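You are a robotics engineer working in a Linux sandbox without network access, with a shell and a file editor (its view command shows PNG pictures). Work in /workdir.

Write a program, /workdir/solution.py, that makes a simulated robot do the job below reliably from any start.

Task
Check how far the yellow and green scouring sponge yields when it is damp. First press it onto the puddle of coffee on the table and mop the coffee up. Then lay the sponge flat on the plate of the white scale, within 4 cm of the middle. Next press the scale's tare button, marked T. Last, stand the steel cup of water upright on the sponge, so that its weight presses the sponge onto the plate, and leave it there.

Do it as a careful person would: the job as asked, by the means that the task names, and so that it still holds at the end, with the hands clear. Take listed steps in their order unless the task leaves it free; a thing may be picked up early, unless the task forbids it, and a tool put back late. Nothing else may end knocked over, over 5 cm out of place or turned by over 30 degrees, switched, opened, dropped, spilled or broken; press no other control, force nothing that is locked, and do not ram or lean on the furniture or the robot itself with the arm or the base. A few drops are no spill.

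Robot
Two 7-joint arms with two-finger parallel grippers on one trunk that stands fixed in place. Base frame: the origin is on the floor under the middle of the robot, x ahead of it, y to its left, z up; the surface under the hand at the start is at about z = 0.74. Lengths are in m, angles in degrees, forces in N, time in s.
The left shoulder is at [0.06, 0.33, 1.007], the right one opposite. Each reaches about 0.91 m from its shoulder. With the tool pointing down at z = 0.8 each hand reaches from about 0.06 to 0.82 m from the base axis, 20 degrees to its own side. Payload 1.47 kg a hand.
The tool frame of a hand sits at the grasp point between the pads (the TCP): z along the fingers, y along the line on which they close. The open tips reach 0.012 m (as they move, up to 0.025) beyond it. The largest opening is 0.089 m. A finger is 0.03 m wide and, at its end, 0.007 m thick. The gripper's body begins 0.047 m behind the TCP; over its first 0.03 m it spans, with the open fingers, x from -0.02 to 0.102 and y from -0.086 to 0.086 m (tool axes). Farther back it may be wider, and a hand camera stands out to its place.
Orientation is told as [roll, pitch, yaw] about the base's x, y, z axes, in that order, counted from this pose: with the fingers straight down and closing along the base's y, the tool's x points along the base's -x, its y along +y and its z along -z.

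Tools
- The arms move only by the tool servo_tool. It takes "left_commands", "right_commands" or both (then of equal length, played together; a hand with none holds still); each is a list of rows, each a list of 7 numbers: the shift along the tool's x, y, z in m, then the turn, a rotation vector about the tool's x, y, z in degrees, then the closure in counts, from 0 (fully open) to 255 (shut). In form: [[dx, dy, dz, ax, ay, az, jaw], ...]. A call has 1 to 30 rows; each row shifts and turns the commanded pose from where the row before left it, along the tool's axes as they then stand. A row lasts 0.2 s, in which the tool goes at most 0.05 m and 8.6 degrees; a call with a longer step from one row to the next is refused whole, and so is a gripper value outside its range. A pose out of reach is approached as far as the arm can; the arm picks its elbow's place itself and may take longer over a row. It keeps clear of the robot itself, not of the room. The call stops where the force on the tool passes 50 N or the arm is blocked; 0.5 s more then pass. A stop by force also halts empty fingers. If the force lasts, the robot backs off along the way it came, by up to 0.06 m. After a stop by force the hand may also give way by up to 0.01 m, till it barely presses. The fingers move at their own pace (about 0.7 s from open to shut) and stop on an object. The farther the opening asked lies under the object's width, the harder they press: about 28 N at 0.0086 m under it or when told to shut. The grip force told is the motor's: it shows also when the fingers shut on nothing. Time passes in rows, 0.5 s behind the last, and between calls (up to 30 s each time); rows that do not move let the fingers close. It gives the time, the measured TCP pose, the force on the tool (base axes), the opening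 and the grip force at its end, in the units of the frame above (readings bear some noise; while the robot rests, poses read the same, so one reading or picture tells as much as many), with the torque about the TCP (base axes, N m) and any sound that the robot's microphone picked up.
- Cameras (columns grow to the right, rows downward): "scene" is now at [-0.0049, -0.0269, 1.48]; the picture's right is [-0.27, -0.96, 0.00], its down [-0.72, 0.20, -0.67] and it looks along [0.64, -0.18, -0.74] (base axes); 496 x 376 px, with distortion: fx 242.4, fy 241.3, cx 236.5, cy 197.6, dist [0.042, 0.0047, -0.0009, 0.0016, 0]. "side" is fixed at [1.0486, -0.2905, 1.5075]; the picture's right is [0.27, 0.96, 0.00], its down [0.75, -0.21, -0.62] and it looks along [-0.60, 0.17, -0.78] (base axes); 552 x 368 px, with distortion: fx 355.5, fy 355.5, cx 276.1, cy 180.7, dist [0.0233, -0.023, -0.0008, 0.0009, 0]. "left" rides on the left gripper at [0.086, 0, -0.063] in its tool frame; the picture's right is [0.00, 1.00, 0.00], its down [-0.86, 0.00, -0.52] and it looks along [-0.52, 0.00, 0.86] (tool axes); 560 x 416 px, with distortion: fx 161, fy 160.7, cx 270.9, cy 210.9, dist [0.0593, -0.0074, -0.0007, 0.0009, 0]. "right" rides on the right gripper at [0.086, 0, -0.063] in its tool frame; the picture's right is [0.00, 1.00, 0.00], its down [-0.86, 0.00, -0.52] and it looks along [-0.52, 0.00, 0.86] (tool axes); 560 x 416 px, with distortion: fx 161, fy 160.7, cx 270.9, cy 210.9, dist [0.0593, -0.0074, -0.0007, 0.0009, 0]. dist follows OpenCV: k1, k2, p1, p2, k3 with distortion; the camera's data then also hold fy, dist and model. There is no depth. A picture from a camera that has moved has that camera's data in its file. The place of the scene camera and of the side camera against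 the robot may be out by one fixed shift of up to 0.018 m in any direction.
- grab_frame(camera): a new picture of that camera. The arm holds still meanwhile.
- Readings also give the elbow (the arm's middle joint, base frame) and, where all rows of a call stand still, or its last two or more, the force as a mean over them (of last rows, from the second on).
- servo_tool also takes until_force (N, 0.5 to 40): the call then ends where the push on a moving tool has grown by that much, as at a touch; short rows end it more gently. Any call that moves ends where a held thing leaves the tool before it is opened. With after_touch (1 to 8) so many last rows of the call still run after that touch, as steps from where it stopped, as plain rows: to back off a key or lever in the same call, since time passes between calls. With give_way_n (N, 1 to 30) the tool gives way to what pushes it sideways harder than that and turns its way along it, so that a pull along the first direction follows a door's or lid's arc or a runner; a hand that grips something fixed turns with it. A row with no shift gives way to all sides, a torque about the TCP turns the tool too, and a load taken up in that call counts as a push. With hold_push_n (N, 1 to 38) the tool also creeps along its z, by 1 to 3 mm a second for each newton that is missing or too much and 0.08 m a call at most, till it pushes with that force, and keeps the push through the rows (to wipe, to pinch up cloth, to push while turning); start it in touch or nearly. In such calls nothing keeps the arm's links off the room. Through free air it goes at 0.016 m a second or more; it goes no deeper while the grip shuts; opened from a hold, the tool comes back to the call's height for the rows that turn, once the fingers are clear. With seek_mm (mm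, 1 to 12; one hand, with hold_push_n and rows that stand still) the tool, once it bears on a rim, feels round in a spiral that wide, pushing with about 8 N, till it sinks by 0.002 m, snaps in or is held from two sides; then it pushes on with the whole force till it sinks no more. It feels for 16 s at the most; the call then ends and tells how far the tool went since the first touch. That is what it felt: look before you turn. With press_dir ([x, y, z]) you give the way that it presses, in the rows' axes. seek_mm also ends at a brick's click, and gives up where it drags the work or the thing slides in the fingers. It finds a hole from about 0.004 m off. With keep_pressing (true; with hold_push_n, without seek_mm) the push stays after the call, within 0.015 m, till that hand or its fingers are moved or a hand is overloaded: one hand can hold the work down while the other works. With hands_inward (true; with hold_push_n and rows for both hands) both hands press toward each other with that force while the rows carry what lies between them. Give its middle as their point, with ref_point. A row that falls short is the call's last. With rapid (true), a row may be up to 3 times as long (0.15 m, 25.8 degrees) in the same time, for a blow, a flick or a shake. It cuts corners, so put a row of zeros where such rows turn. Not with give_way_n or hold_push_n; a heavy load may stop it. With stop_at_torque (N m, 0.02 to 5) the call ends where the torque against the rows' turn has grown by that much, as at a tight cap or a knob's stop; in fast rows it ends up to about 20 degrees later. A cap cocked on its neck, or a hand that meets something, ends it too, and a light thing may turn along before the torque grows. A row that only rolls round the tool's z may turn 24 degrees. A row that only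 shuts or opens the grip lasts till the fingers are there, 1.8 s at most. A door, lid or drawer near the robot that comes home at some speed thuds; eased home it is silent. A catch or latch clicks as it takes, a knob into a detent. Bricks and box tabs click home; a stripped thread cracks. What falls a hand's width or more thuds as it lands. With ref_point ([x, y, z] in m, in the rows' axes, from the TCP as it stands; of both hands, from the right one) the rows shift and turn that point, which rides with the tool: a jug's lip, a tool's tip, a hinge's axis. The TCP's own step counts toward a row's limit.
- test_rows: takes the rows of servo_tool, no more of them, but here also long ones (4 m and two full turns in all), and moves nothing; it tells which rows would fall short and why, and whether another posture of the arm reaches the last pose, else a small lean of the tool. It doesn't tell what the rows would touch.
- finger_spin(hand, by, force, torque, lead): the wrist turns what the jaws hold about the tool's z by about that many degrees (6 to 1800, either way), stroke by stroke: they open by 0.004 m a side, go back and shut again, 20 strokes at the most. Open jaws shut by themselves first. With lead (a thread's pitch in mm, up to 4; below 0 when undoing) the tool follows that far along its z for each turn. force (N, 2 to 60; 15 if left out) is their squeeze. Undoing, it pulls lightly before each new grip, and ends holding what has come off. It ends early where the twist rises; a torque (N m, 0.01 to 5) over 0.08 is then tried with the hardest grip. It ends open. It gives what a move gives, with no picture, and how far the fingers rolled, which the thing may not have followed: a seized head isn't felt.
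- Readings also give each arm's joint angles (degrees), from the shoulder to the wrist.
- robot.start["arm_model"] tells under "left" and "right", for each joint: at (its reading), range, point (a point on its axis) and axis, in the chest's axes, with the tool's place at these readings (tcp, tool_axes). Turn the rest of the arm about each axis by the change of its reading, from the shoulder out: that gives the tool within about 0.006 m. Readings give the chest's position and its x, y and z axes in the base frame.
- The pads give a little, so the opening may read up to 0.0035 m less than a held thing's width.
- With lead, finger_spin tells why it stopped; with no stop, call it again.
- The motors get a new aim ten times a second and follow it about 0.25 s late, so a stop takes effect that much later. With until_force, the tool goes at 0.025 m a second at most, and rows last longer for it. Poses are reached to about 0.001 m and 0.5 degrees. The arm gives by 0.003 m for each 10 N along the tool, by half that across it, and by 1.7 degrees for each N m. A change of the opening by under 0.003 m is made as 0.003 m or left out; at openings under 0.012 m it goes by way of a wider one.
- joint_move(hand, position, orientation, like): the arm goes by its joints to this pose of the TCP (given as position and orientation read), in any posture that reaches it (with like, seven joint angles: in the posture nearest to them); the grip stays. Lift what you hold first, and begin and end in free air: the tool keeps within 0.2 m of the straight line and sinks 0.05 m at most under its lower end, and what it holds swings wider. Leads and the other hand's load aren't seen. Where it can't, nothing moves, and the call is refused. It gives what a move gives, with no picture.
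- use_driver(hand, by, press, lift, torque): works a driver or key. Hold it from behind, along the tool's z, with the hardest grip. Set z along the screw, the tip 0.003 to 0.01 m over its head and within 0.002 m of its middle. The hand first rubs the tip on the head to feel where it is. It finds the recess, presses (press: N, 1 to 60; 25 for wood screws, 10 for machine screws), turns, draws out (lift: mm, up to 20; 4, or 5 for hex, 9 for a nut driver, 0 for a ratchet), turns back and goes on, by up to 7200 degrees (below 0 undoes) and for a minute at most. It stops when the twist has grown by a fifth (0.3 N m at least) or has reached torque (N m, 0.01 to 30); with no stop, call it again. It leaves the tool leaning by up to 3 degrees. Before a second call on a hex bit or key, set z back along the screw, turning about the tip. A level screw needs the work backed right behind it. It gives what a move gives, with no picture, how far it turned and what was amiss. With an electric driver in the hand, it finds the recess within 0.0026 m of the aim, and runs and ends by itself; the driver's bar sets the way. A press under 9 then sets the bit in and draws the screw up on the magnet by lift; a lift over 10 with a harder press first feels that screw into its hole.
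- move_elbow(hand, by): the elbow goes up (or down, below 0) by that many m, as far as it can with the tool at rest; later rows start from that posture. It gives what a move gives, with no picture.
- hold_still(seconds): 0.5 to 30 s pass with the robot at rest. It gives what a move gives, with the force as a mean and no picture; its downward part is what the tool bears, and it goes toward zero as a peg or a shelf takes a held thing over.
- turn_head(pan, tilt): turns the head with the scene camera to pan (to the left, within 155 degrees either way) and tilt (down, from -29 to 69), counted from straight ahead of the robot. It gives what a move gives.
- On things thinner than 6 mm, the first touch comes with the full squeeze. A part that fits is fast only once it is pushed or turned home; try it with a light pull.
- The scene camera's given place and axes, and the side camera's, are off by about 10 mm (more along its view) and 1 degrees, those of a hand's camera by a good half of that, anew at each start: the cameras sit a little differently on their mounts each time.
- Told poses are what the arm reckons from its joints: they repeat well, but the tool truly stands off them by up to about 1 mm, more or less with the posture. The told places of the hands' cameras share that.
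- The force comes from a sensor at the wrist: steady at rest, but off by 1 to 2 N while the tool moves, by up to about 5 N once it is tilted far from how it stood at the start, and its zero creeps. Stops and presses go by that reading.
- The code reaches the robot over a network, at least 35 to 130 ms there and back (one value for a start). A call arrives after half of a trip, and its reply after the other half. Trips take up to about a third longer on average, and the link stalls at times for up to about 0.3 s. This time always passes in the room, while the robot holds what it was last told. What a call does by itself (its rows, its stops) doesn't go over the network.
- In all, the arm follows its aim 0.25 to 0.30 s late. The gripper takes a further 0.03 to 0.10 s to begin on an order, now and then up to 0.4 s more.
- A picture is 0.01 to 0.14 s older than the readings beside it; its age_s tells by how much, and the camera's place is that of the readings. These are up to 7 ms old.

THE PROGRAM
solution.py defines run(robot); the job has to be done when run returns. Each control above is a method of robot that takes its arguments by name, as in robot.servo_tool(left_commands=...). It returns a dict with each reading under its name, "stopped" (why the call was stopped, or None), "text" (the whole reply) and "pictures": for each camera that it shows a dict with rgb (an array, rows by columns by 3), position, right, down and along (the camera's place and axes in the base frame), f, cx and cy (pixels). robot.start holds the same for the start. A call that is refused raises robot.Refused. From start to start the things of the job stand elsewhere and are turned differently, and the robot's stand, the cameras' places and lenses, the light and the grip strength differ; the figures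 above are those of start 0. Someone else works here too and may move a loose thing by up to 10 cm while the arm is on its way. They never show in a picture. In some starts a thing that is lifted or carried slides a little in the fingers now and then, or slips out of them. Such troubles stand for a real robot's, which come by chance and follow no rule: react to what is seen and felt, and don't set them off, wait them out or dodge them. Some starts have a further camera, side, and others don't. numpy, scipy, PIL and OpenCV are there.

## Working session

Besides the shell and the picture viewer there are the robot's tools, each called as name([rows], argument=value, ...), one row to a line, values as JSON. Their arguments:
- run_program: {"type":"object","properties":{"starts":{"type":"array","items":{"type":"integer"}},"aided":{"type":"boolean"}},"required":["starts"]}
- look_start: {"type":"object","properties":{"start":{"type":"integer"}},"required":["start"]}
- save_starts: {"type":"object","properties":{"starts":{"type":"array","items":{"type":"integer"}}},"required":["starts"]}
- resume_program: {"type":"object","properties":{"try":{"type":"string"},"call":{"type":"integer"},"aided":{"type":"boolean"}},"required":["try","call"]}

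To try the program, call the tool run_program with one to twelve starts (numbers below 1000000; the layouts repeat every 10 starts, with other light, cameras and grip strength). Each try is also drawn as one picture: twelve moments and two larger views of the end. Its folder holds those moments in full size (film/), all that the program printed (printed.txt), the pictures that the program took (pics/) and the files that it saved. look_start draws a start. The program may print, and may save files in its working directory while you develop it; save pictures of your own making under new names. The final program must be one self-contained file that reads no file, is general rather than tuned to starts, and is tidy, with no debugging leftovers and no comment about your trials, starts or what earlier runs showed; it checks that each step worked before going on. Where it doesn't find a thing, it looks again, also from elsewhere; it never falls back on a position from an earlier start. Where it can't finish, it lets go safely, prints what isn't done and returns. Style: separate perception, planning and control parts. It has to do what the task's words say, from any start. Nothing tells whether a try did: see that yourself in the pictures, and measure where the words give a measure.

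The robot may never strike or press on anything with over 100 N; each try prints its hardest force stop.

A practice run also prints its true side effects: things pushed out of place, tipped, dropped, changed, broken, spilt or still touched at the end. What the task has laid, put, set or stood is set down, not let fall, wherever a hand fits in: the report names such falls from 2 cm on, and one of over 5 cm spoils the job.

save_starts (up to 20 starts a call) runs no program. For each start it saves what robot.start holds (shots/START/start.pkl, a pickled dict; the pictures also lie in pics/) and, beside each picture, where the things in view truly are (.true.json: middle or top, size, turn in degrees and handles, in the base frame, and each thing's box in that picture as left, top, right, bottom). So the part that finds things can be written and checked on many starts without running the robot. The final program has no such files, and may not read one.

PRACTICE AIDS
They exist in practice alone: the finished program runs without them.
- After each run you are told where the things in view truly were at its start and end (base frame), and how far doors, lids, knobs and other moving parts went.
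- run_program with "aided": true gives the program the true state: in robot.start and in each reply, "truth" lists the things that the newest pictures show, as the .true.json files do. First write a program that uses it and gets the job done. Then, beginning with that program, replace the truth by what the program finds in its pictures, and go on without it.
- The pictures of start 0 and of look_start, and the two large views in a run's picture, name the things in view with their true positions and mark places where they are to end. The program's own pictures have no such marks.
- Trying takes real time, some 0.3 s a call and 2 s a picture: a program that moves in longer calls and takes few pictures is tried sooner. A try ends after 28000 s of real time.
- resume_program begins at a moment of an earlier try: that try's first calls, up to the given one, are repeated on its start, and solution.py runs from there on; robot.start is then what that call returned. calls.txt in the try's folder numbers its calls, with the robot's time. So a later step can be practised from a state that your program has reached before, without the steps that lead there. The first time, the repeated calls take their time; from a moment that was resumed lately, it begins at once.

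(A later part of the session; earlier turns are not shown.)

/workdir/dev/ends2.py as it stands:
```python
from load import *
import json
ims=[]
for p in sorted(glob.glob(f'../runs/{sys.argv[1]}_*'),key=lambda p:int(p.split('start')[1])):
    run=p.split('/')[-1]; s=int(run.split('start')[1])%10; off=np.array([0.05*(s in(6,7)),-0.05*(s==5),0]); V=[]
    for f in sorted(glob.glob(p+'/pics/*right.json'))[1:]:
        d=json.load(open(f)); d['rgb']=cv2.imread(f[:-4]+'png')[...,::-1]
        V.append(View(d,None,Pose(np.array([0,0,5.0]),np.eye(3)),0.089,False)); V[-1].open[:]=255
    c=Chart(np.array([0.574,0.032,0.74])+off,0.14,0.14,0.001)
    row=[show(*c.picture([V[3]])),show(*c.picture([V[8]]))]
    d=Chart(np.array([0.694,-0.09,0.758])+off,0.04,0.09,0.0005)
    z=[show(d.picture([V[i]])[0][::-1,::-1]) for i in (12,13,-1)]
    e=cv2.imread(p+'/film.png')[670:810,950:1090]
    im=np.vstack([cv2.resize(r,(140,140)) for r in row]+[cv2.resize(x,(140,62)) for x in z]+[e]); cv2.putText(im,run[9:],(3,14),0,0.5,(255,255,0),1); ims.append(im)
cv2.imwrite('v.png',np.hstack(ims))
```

View /workdir/dev/v.png

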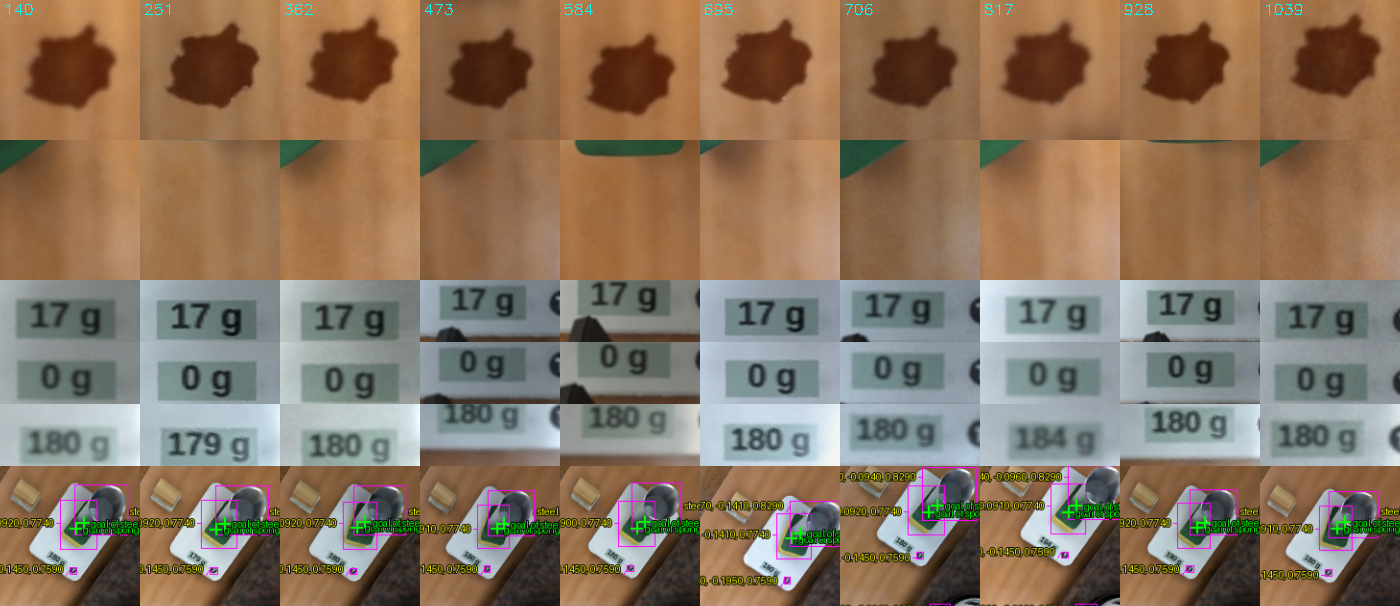

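run_program(starts=[2040,3151,4262,5373,6484,7595,8606,9717,10828,11939,123456,777777])

```text
start 2040: the program ran to its end; ended at 135 s after 82 calls; force stops 0; side effects: none; picture: runs/018_start2040/film.png
truly, at the start (base frame, m): sponge middle [0.443, -0.099, 0.756]; packing scale pan top [0.798, -0.09, 0.758], turned -90.0 degrees; packing scale tare button middle [0.694, -0.145, 0.759], slid to -0.0 (shut 0.0, open 0.002); steel cup middle [0.8, -0.3, 0.787], turned -90.0 degrees; white kettle lid middle [0.603, -0.371, 0.963], turned to -0.0 degrees (shut 0.0, open 82.0); white kettle middle [0.577, -0.361, 0.862], turned 160.0 degrees; white kettle switch middle [0.588, -0.262, 0.786], turned to 0.0 degrees (shut 0.0, open 14.0); kettle base middle [0.607, -0.371, 0.759], turned 160.0 degrees; wicker tray middle [0.67, -0.365, 0.767], turned -90.0 degrees; polishing pad middle [0.79, 0.08, 0.757], turned -90.0 degrees
truly, at the end (base frame, m): sponge middle [0.798, -0.092, 0.774]; packing scale pan top [0.798, -0.09, 0.758], turned -90.0 degrees; packing scale tare button middle [0.694, -0.145, 0.759], slid to -0.0 (shut 0.0, open 0.002); steel cup middle [0.799, -0.094, 0.829], turned -58.0 degrees; white kettle lid middle [0.603, -0.371, 0.963], turned to -0.0 degrees (shut 0.0, open 82.0); white kettle switch middle [0.588, -0.262, 0.786], turned to 0.0 degrees (shut 0.0, open 14.0); white kettle middle [0.577, -0.361, 0.862], turned 160.0 degrees
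truly, parts that move: packing scale tare button slides from 0 (shut) to 2 (open) mm: -0 at the start, -0 to 1.8 on the way, -0 at the end; white kettle lid turns from 0 (shut) to 82 (open) degrees: -0 at the start, -0 to -0 on the way, -0 at the end; white kettle switch turns from 0 (shut) to 14 (open) degrees: 0 at the start, 0 to 0 on the way, 0 at the end
All done.

start 3151: the program ran to its end; ended at 135 s after 80 calls; force stops 0; side effects: none; picture: runs/018_start3151/film.png
truly, at the start (base frame, m): sponge middle [0.6, -0.117, 0.756]; packing scale pan top [0.798, -0.09, 0.758], turned -90.0 degrees; packing scale tare button middle [0.694, -0.145, 0.759], slid to -0.0 (shut 0.0, open 0.002); steel cup middle [0.8, -0.3, 0.787], turned -90.0 degrees; white kettle lid middle [0.603, -0.371, 0.963], turned to -0.0 degrees (shut 0.0, open 82.0); white kettle middle [0.577, -0.361, 0.862], turned 160.0 degrees; white kettle switch middle [0.588, -0.262, 0.786], turned to 0.0 degrees (shut 0.0, open 14.0); kettle base middle [0.607, -0.371, 0.759], turned 160.0 degrees; wicker tray middle [0.67, -0.365, 0.767], turned -90.0 degrees; kettle base cord middle [0.698, -0.499, 0.824]; kettle base plug middle [0.75, -0.538, 0.93], turned 180.0 degrees; polishing pad middle [0.79, 0.08, 0.757], turned -90.0 degrees
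truly, at the end (base frame, m): sponge middle [0.799, -0.091, 0.774]; packing scale pan top [0.798, -0.09, 0.758], turned -90.0 degrees; packing scale tare button middle [0.694, -0.145, 0.759], slid to -0.0 (shut 0.0, open 0.002); steel cup middle [0.797, -0.094, 0.829], turned -61.0 degrees; white kettle lid middle [0.603, -0.371, 0.963], turned to -0.0 degrees (shut 0.0, open 82.0); white kettle switch middle [0.588, -0.262, 0.786], turned to 0.0 degrees (shut 0.0, open 14.0); white kettle middle [0.577, -0.361, 0.862], turned 160.0 degrees
truly, parts that move: packing scale tare button slides from 0 (shut) to 2 (open) mm: -0 at the start, -0 to 1.6 on the way, -0 at the end; white kettle lid turns from 0 (shut) to 82 (open) degrees: -0 at the start, -0 to -0 on the way, -0 at the end; white kettle switch turns from 0 (shut) to 14 (open) degrees: 0 at the start, 0 to 0 on the way, 0 at the end
All done.

start 4262: the program ran to its end; ended at 137 s after 80 calls; force stops 0; side effects: none; picture: runs/018_start4262/film.png
truly, at the start (base frame, m): sponge middle [0.429, -0.076, 0.756]; packing scale pan top [0.798, -0.09, 0.758], turned -90.0 degrees; packing scale tare button middle [0.694, -0.145, 0.759], slid to -0.0 (shut 0.0, open 0.002); steel cup middle [0.8, -0.3, 0.787], turned -90.0 degrees; white kettle lid middle [0.603, -0.371, 0.963], turned to -0.0 degrees (shut 0.0, open 82.0); white kettle middle [0.577, -0.361, 0.862], turned 160.0 degrees; white kettle switch middle [0.588, -0.262, 0.786], turned to 0.0 degrees (shut 0.0, open 14.0); polishing pad middle [0.79, 0.08, 0.757], turned -90.0 degrees; kettle base middle [0.607, -0.371, 0.759], turned 160.0 degrees; wicker tray middle [0.67, -0.365, 0.767], turned -90.0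 degrees; packing scale middle [0.78, -0.09, 0.749], turned -90.0 degrees; kettle base cord middle [0.698, -0.499, 0.824]; kettle base plug middle [0.75, -0.538, 0.93], turned 180.0 degrees
truly, at the end (base frame, m): sponge middle [0.798, -0.092, 0.774]; packing scale pan top [0.798, -0.09, 0.758], turned -90.0 degrees; packing scale tare button middle [0.694, -0.145, 0.759], slid to -0.0 (shut 0.0, open 0.002); steel cup middle [0.796, -0.094, 0.829], turned -58.0 degrees; white kettle lid middle [0.603, -0.371, 0.963], turned to -0.0 degrees (shut 0.0, open 82.0); white kettle switch middle [0.588, -0.262, 0.786], turned to 0.0 degrees (shut 0.0, open 14.0); white kettle middle [0.577, -0.361, 0.862], turned 160.0 degrees
truly, parts that move: packing scale tare button slides from 0 (shut) to 2 (open) mm: -0 at the start, -0 to 1.4 on the way, -0 at the end; white kettle lid turns from 0 (shut) to 82 (open) degrees: -0 at the start, -0 to -0 on the way, -0 at the end; white kettle switch turns from 0 (shut) to 14 (open) degrees: 0 at the start, 0 to 0 on the way, 0 at the end
All done.

start 5373: the program ran to its end; ended at 137 s after 80 calls; force stops 0; side effects: none; picture: runs/018_start5373/film.png
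truly, at the start (base frame, m): sponge middle [0.437, 0.005, 0.756]; packing scale pan top [0.798, -0.09, 0.758], turned -90.0 degrees; packing scale tare button middle [0.694, -0.145, 0.759], slid to -0.0 (shut 0.0, open 0.002); steel cup middle [0.8, -0.3, 0.787], turned -90.0 degrees; white kettle lid middle [0.603, -0.371, 0.963], turned to -0.0 degrees (shut 0.0, open 82.0); white kettle middle [0.577, -0.361, 0.862], turned 160.0 degrees; white kettle switch middle [0.588, -0.262, 0.786], turned to 0.0 degrees (shut 0.0, open 14.0); kettle base middle [0.607, -0.371, 0.759], turned 160.0 degrees; polishing pad middle [0.79, 0.08, 0.757], turned -90.0 degrees; wicker tray middle [0.67, -0.365, 0.767], turned -90.0 degrees
truly, at the end (base frame, m): sponge middle [0.797, -0.091, 0.774]; packing scale pan top [0.798, -0.09, 0.758], turned -90.0 degrees; packing scale tare button middle [0.694, -0.145, 0.759], slid to -0.0 (shut 0.0, open 0.002); steel cup middle [0.795, -0.094, 0.829], turned -61.0 degrees; white kettle lid middle [0.603, -0.371, 0.963], turned to -0.0 degrees (shut 0.0, open 82.0); white kettle switch middle [0.588, -0.262, 0.786], turned to 0.0 degrees (shut 0.0, open 14.0); white kettle middle [0.577, -0.361, 0.862], turned 160.0 degrees
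truly, parts that move: packing scale tare button slides from 0 (shut) to 2 (open) mm: -0 at the start, -0 to 1.5 on the way, -0 at the end; white kettle lid turns from 0 (shut) to 82 (open) degrees: -0 at the start, -0 to -0 on the way, -0 at the end; white kettle switch turns from 0 (shut) to 14 (open) degrees: 0 at the start, 0 to 0 on the way, 0 at the end
All done.

start 6484: the program ran to its end; ended at 140 s after 80 calls; force stops 0; side effects: none; picture: runs/018_start6484/film.png
truly, at the start (base frame, m): sponge middle [0.577, -0.147, 0.756]; packing scale pan top [0.798, -0.09, 0.758], turned -90.0 degrees; packing scale tare button middle [0.694, -0.145, 0.759], slid to -0.0 (shut 0.0, open 0.002); steel cup middle [0.8, -0.3, 0.787], turned -90.0 degrees; white kettle lid middle [0.603, -0.371, 0.963], turned to -0.0 degrees (shut 0.0, open 82.0); white kettle switch middle [0.588, -0.262, 0.786], turned to 0.0 degrees (shut 0.0, open 14.0); white kettle middle [0.577, -0.361, 0.862], turned 160.0 degrees; polishing pad middle [0.79, 0.08, 0.757], turned -90.0 degrees; kettle base middle [0.607, -0.371, 0.759], turned 160.0 degrees; packing scale middle [0.78, -0.09, 0.749], turned -90.0 degrees; wicker tray middle [0.67, -0.365, 0.767], turned -90.0 degrees
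truly, at the end (base frame, m): sponge middle [0.798, -0.092, 0.774]; packing scale pan top [0.798, -0.09, 0.758], turned -90.0 degrees; packing scale tare button middle [0.694, -0.145, 0.759], slid to -0.0 (shut 0.0, open 0.002); steel cup middle [0.797, -0.092, 0.829], turned -41.0 degrees; white kettle lid middle [0.603, -0.371, 0.963], turned to -0.0 degrees (shut 0.0, open 82.0); white kettle switch middle [0.588, -0.262, 0.786], turned to 0.0 degrees (shut 0.0, open 14.0); white kettle middle [0.577, -0.361, 0.862], turned 160.0 degrees
truly, parts that move: packing scale tare button slides from 0 (shut) to 2 (open) mm: -0 at the start, -0 to 1.4 on the way, -0 at the end; white kettle lid turns from 0 (shut) to 82 (open) degrees: -0 at the start, -0 to -0 on the way, -0 at the end; white kettle switch turns from 0 (shut) to 14 (open) degrees: 0 at the start, 0 to 0 on the way, 0 at the end
All done.

start 7595: the program ran to its end; ended at 143 s after 80 calls; force stops 0; side effects: none; picture: runs/018_start7595/film.png
truly, at the start (base frame, m): sponge middle [0.538, -0.182, 0.756]; packing scale pan top [0.798, -0.14, 0.758], turned -90.0 degrees; packing scale tare button middle [0.694, -0.195, 0.759], slid to -0.0 (shut 0.0, open 0.002); steel cup middle [0.8, -0.35, 0.787], turned -90.0 degrees; white kettle lid middle [0.603, -0.421, 0.963], turned to -0.0 degrees (shut 0.0, open 82.0); white kettle middle [0.577, -0.411, 0.862], turned 160.0 degrees; white kettle switch middle [0.588, -0.312, 0.786], turned to 0.0 degrees (shut 0.0, open 14.0); kettle base middle [0.607, -0.421, 0.759], turned 160.0 degrees; polishing pad middle [0.79, 0.03, 0.757], turned -90.0 degrees
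truly, at the end (base frame, m): sponge middle [0.796, -0.139, 0.774]; packing scale pan top [0.798, -0.14, 0.758], turned -90.0 degrees; packing scale tare button middle [0.694, -0.195, 0.759], slid to -0.0 (shut 0.0, open 0.002); steel cup middle [0.796, -0.137, 0.829], turned -44.0 degrees; white kettle lid middle [0.603, -0.421, 0.963], turned to -0.0 degrees (shut 0.0, open 82.0); white kettle switch middle [0.588, -0.312, 0.786], turned to 0.0 degrees (shut 0.0, open 14.0)
truly, parts that move: packing scale tare button slides from 0 (shut) to 2 (open) mm: -0 at the start, -0 to 1.6 on the way, -0 at the end; white kettle lid turns from 0 (shut) to 82 (open) degrees: -0 at the start, -0 to -0 on the way, -0 at the end; white kettle switch turns from 0 (shut) to 14 (open) degrees: 0 at the start, 0 to 0 on the way, 0 at the end
All done.

start 8606: the program ran to its end; ended at 145 s after 80 calls; force stops 0; side effects: none; picture: runs/018_start8606/film.png
truly, at the start (base frame, m): sponge middle [0.557, -0.128, 0.756]; packing scale pan top [0.848, -0.09, 0.758], turned -90.0 degrees; packing scale tare button middle [0.744, -0.145, 0.759], slid to -0.0 (shut 0.0, open 0.002); steel cup middle [0.85, -0.3, 0.787], turned -90.0 degrees; white kettle lid middle [0.653, -0.371, 0.963], turned to -0.0 degrees (shut 0.0, open 82.0); white kettle middle [0.627, -0.361, 0.862], turned 160.0 degrees; white kettle switch middle [0.638, -0.262, 0.786], turned to 0.0 degrees (shut 0.0, open 14.0); kettle base middle [0.657, -0.371, 0.759], turned 160.0 degrees; wicker tray middle [0.72, -0.365, 0.767], turned -90.0 degrees; kettle base cord middle [0.748, -0.499, 0.824]; kettle base plug middle [0.8, -0.538, 0.93], turned 180.0 degrees
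truly, at the end (base frame, m): sponge middle [0.845, -0.089, 0.774]; packing scale pan top [0.848, -0.09, 0.758], turned -90.0 degrees; packing scale tare button middle [0.744, -0.145, 0.759], slid to -0.0 (shut 0.0, open 0.002); steel cup middle [0.843, -0.091, 0.829], turned -38.0 degrees; white kettle lid middle [0.653, -0.371, 0.963], turned to -0.0 degrees (shut 0.0, open 82.0); white kettle switch middle [0.638, -0.262, 0.786], turned to 0.0 degrees (shut 0.0, open 14.0)
truly, parts that move: packing scale tare button slides from 0 (shut) to 2 (open) mm: -0 at the start, -0 to 1.4 on the way, -0 at the end; white kettle lid turns from 0 (shut) to 82 (open) degrees: -0 at the start, -0 to -0 on the way, -0 at the end; white kettle switch turns from 0 (shut) to 14 (open) degrees: 0 at the start, 0 to 0 on the way, 0 at the end
All done.

start 9717: the program ran to its end; ended at 133 s after 80 calls; force stops 0; side effects: none; picture: runs/018_start9717/film.png
truly, at the start (base frame, m): sponge middle [0.748, 0.098, 0.756]; packing scale pan top [0.848, -0.09, 0.758], turned -90.0 degrees; packing scale tare button middle [0.744, -0.145, 0.759], slid to -0.0 (shut 0.0, open 0.002); steel cup middle [0.85, -0.3, 0.787], turned -90.0 degrees; white kettle lid middle [0.653, -0.371, 0.963], turned to -0.0 degrees (shut 0.0, open 82.0); white kettle middle [0.627, -0.361, 0.862], turned 160.0 degrees; white kettle switch middle [0.638, -0.262, 0.786], turned to 0.0 degrees (shut 0.0, open 14.0); kettle base middle [0.657, -0.371, 0.759], turned 160.0 degrees; wicker tray middle [0.72, -0.365, 0.767], turned -90.0 degrees; kettle base cord middle [0.748, -0.499, 0.824]; polishing pad middle [0.84, 0.08, 0.757], turned -90.0 degrees; kettle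 base plug middle [0.8, -0.538, 0.93], turned 180.0 degrees
truly, at the end (base frame, m): sponge middle [0.848, -0.091, 0.774]; packing scale pan top [0.848, -0.09, 0.758], turned -90.0 degrees; packing scale tare button middle [0.744, -0.145, 0.759], slid to -0.0 (shut 0.0, open 0.002); steel cup middle [0.848, -0.094, 0.829], turned -39.0 degrees; white kettle lid middle [0.653, -0.371, 0.963], turned to -0.0 degrees (shut 0.0, open 82.0); white kettle switch middle [0.638, -0.262, 0.786], turned to 0.0 degrees (shut 0.0, open 14.0)
truly, parts that move: packing scale tare button slides from 0 (shut) to 2 (open) mm: -0 at the start, -0 to 1.4 on the way, -0 at the end; white kettle lid turns from 0 (shut) to 82 (open) degrees: -0 at the start, -0 to -0 on the way, -0 at the end; white kettle switch turns from 0 (shut) to 14 (open) degrees: 0 at the start, 0 to 0 on the way, 0 at the end
All done.

start 10828: the program ran to its end; ended at 138 s after 80 calls; force stops 0; side effects: none; picture: runs/018_start10828/film.png
truly, at the start (base frame, m): sponge middle [0.443, -0.077, 0.756]; packing scale pan top [0.798, -0.09, 0.758], turned -90.0 degrees; packing scale tare button middle [0.694, -0.145, 0.759], slid to -0.0 (shut 0.0, open 0.002); steel cup middle [0.8, -0.3, 0.787], turned -90.0 degrees; white kettle lid middle [0.603, -0.37, 0.963], turned to -0.0 degrees (shut 0.0, open 82.0); white kettle middle [0.577, -0.36, 0.862], turned 160.0 degrees; white kettle switch middle [0.588, -0.261, 0.786], turned to 0.0 degrees (shut 0.0, open 14.0); kettle base middle [0.607, -0.371, 0.759], turned 160.0 degrees; wicker tray middle [0.67, -0.365, 0.767], turned -90.0 degrees; polishing pad middle [0.79, 0.08, 0.757], turned -90.0 degrees
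truly, at the end (base frame, m): sponge middle [0.795, -0.089, 0.774]; packing scale pan top [0.798, -0.09, 0.758], turned -90.0 degrees; packing scale tare button middle [0.694, -0.145, 0.759], slid to -0.0 (shut 0.0, open 0.002); steel cup middle [0.794, -0.086, 0.829], turned -39.0 degrees; white kettle lid middle [0.603, -0.37, 0.963], turned to -0.0 degrees (shut 0.0, open 82.0); white kettle switch middle [0.588, -0.261, 0.786], turned to 0.0 degrees (shut 0.0, open 14.0); white kettle middle [0.577, -0.36, 0.862], turned 160.0 degrees
truly, parts that move: packing scale tare button slides from 0 (shut) to 2 (open) mm: -0 at the start, -0 to 1.7 on the way, -0 at the end; white kettle lid turns from 0 (shut) to 82 (open) degrees: -0 at the start, -0 to -0 on the way, -0 at the end; white kettle switch turns from 0 (shut) to 14 (open) degrees: 0 at the start, 0 to 0 on the way, 0 at the end
All done.

start 11939: the program ran to its end; ended at 135 s after 80 calls; force stops 0; side effects: none; picture: runs/018_start11939/film.png
truly, at the start (base frame, m): sponge middle [0.429, 0.018, 0.756]; packing scale pan top [0.798, -0.09, 0.758], turned -90.0 degrees; packing scale tare button middle [0.694, -0.145, 0.759], slid to -0.0 (shut 0.0, open 0.002); steel cup middle [0.8, -0.3, 0.787], turned -90.0 degrees; white kettle lid middle [0.603, -0.371, 0.963], turned to -0.0 degrees (shut 0.0, open 82.0); white kettle middle [0.577, -0.361, 0.862], turned 160.0 degrees; white kettle switch middle [0.588, -0.262, 0.786], turned to 0.0 degrees (shut 0.0, open 14.0); kettle base middle [0.607, -0.371, 0.759], turned 160.0 degrees; wicker tray middle [0.67, -0.365, 0.767], turned -90.0 degrees
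truly, at the end (base frame, m): sponge middle [0.798, -0.091, 0.774]; packing scale pan top [0.798, -0.09, 0.758], turned -90.0 degrees; packing scale tare button middle [0.694, -0.145, 0.759], slid to -0.0 (shut 0.0, open 0.002); steel cup middle [0.795, -0.095, 0.829], turned -62.0 degrees; white kettle lid middle [0.603, -0.371, 0.963], turned to -0.0 degrees (shut 0.0, open 82.0); white kettle switch middle [0.588, -0.262, 0.786], turned to 0.0 degrees (shut 0.0, open 14.0); white kettle middle [0.577, -0.361, 0.862], turned 160.0 degrees
truly, parts that move: packing scale tare button slides from 0 (shut) to 2 (open) mm: -0 at the start, -0 to 2 on the way, -0 at the end; white kettle lid turns from 0 (shut) to 82 (open) degrees: -0 at the start, -0 to -0 on the way, -0 at the end; white kettle switch turns from 0 (shut) to 14 (open) degrees: 0 at the start, 0 to 0 on the way, 0 at the end
All done.

start 123456: the program ran to its end; ended at 138 s after 80 calls; force stops 0; side effects: none; picture: runs/018_start123456/film.png
truly, at the start (base frame, m): sponge middle [0.557, -0.128, 0.756]; packing scale pan top [0.848, -0.09, 0.758], turned -90.0 degrees; packing scale tare button middle [0.744, -0.145, 0.759], slid to -0.0 (shut 0.0, open 0.002); steel cup middle [0.85, -0.3, 0.787], turned -90.0 degrees; white kettle lid middle [0.653, -0.371, 0.963], turned to -0.0 degrees (shut 0.0, open 82.0); white kettle switch middle [0.638, -0.262, 0.786], turned to 0.0 degrees (shut 0.0, open 14.0); white kettle middle [0.627, -0.361, 0.862], turned 160.0 degrees; kettle base middle [0.657, -0.371, 0.759], turned 160.0 degrees
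truly, at the end (base frame, m): sponge middle [0.848, -0.091, 0.774]; packing scale pan top [0.848, -0.09, 0.758], turned -90.0 degrees; packing scale tare button middle [0.744, -0.145, 0.759], slid to -0.0 (shut 0.0, open 0.002); steel cup middle [0.847, -0.092, 0.829], turned -59.0 degrees; white kettle lid middle [0.653, -0.371, 0.963], turned to -0.0 degrees (shut 0.0, open 82.0); white kettle switch middle [0.638, -0.262, 0.786], turned to 0.0 degrees (shut 0.0, open 14.0)
truly, parts that move: packing scale tare button slides from 0 (shut) to 2 (open) mm: -0 at the start, -0 to 1.7 on the way, -0 at the end; white kettle lid turns from 0 (shut) to 82 (open) degrees: -0 at the start, -0 to -0 on the way, -0 at the end; white kettle switch turns from 0 (shut) to 14 (open) degrees: 0 at the start, 0 to 0 on the way, 0 at the end
All done.

start 777777: the program ran to its end; ended at 136 s after 80 calls; force stops 0; side effects: none; picture: runs/018_start777777/film.png
truly, at the start (base frame, m): sponge middle [0.748, 0.098, 0.756]; packing scale pan top [0.848, -0.09, 0.758], turned -90.0 degrees; packing scale tare button middle [0.744, -0.145, 0.759], slid to -0.0 (shut 0.0, open 0.002); steel cup middle [0.85, -0.3, 0.787], turned -90.0 degrees; white kettle switch middle [0.638, -0.261, 0.786], turned to 0.0 degrees (shut 0.0, open 14.0); white kettle lid middle [0.653, -0.37, 0.963], turned to -0.0 degrees (shut 0.0, open 82.0); white kettle middle [0.627, -0.36, 0.862], turned 160.0 degrees; kettle base middle [0.657, -0.371, 0.759], turned 160.0 degrees
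truly, at the end (base frame, m): sponge middle [0.848, -0.094, 0.774]; packing scale pan top [0.848, -0.09, 0.758], turned -90.0 degrees; packing scale tare button middle [0.744, -0.145, 0.759], slid to -0.0 (shut 0.0, open 0.002); steel cup middle [0.846, -0.095, 0.829], turned -39.0 degrees; white kettle lid middle [0.653, -0.37, 0.963], turned to -0.0 degrees (shut 0.0, open 82.0); white kettle switch middle [0.638, -0.261, 0.786], turned to 0.0 degrees (shut 0.0, open 14.0)
truly, parts that move: packing scale tare button slides from 0 (shut) to 2 (open) mm: -0 at the start, -0 to 1.4 on the way, -0 at the end; white kettle switch turns from 0 (shut) to 14 (open) degrees: 0 at the start, 0 to 0 on the way, 0 at the end; white kettle lid turns from 0 (shut) to 82 (open) degrees: -0 at the start, -0 to -0 on the way, -0 at the end
All done.
```

```bash
cd /workdir/dev && python3 ends2.py 018; cd ..; cmp solution.py runs/018_start777777/solution.py && cmp solution.py runs/017_start140/solution.py && echo "same file as tried"; cat parts/*.py | cmp - solution.py && echo "clean build"; grep -nE "truth|pickle|open\(|_log|imwrite|sleep" solution.py; tail -5 solution.py
```

```text
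same file as tried
clean build
            raise Setback("the scale shows zero under the cup")


def run(robot):
    Job(robot).run()
```

View /workdir/dev/v.png

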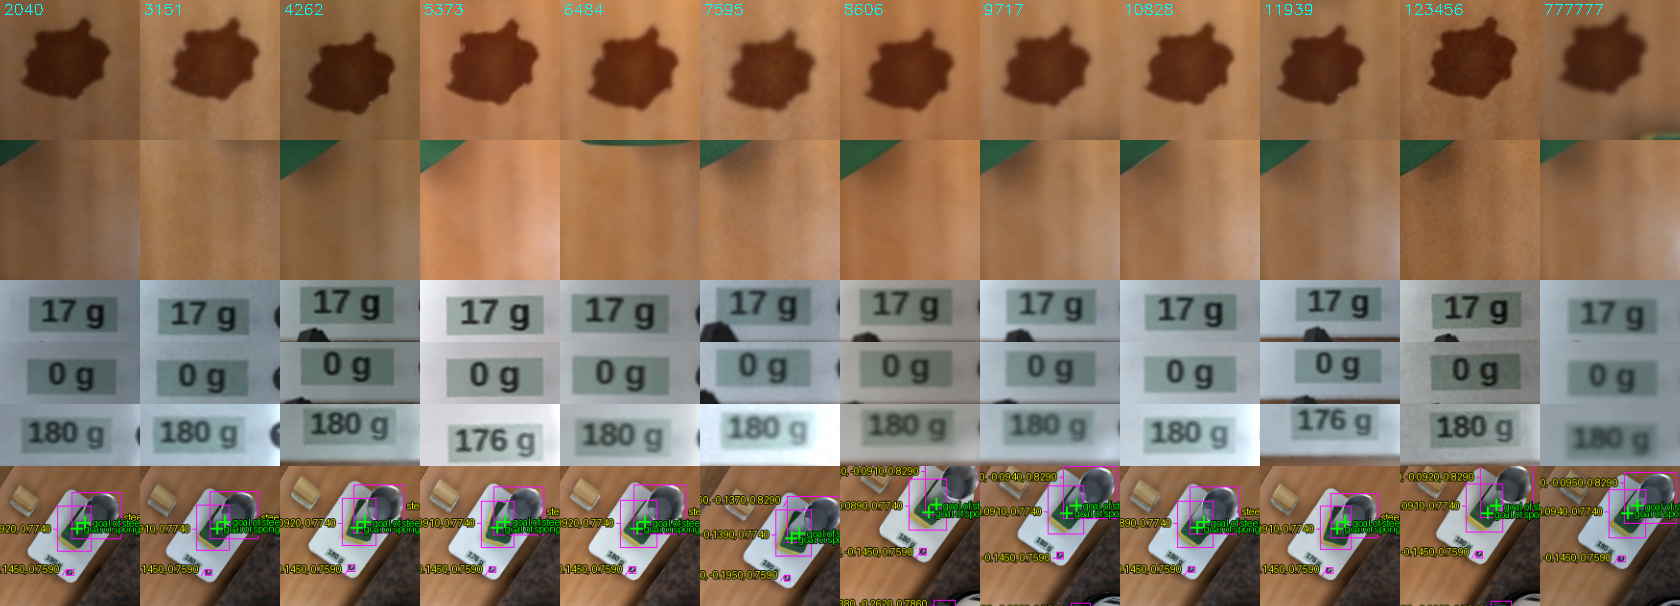

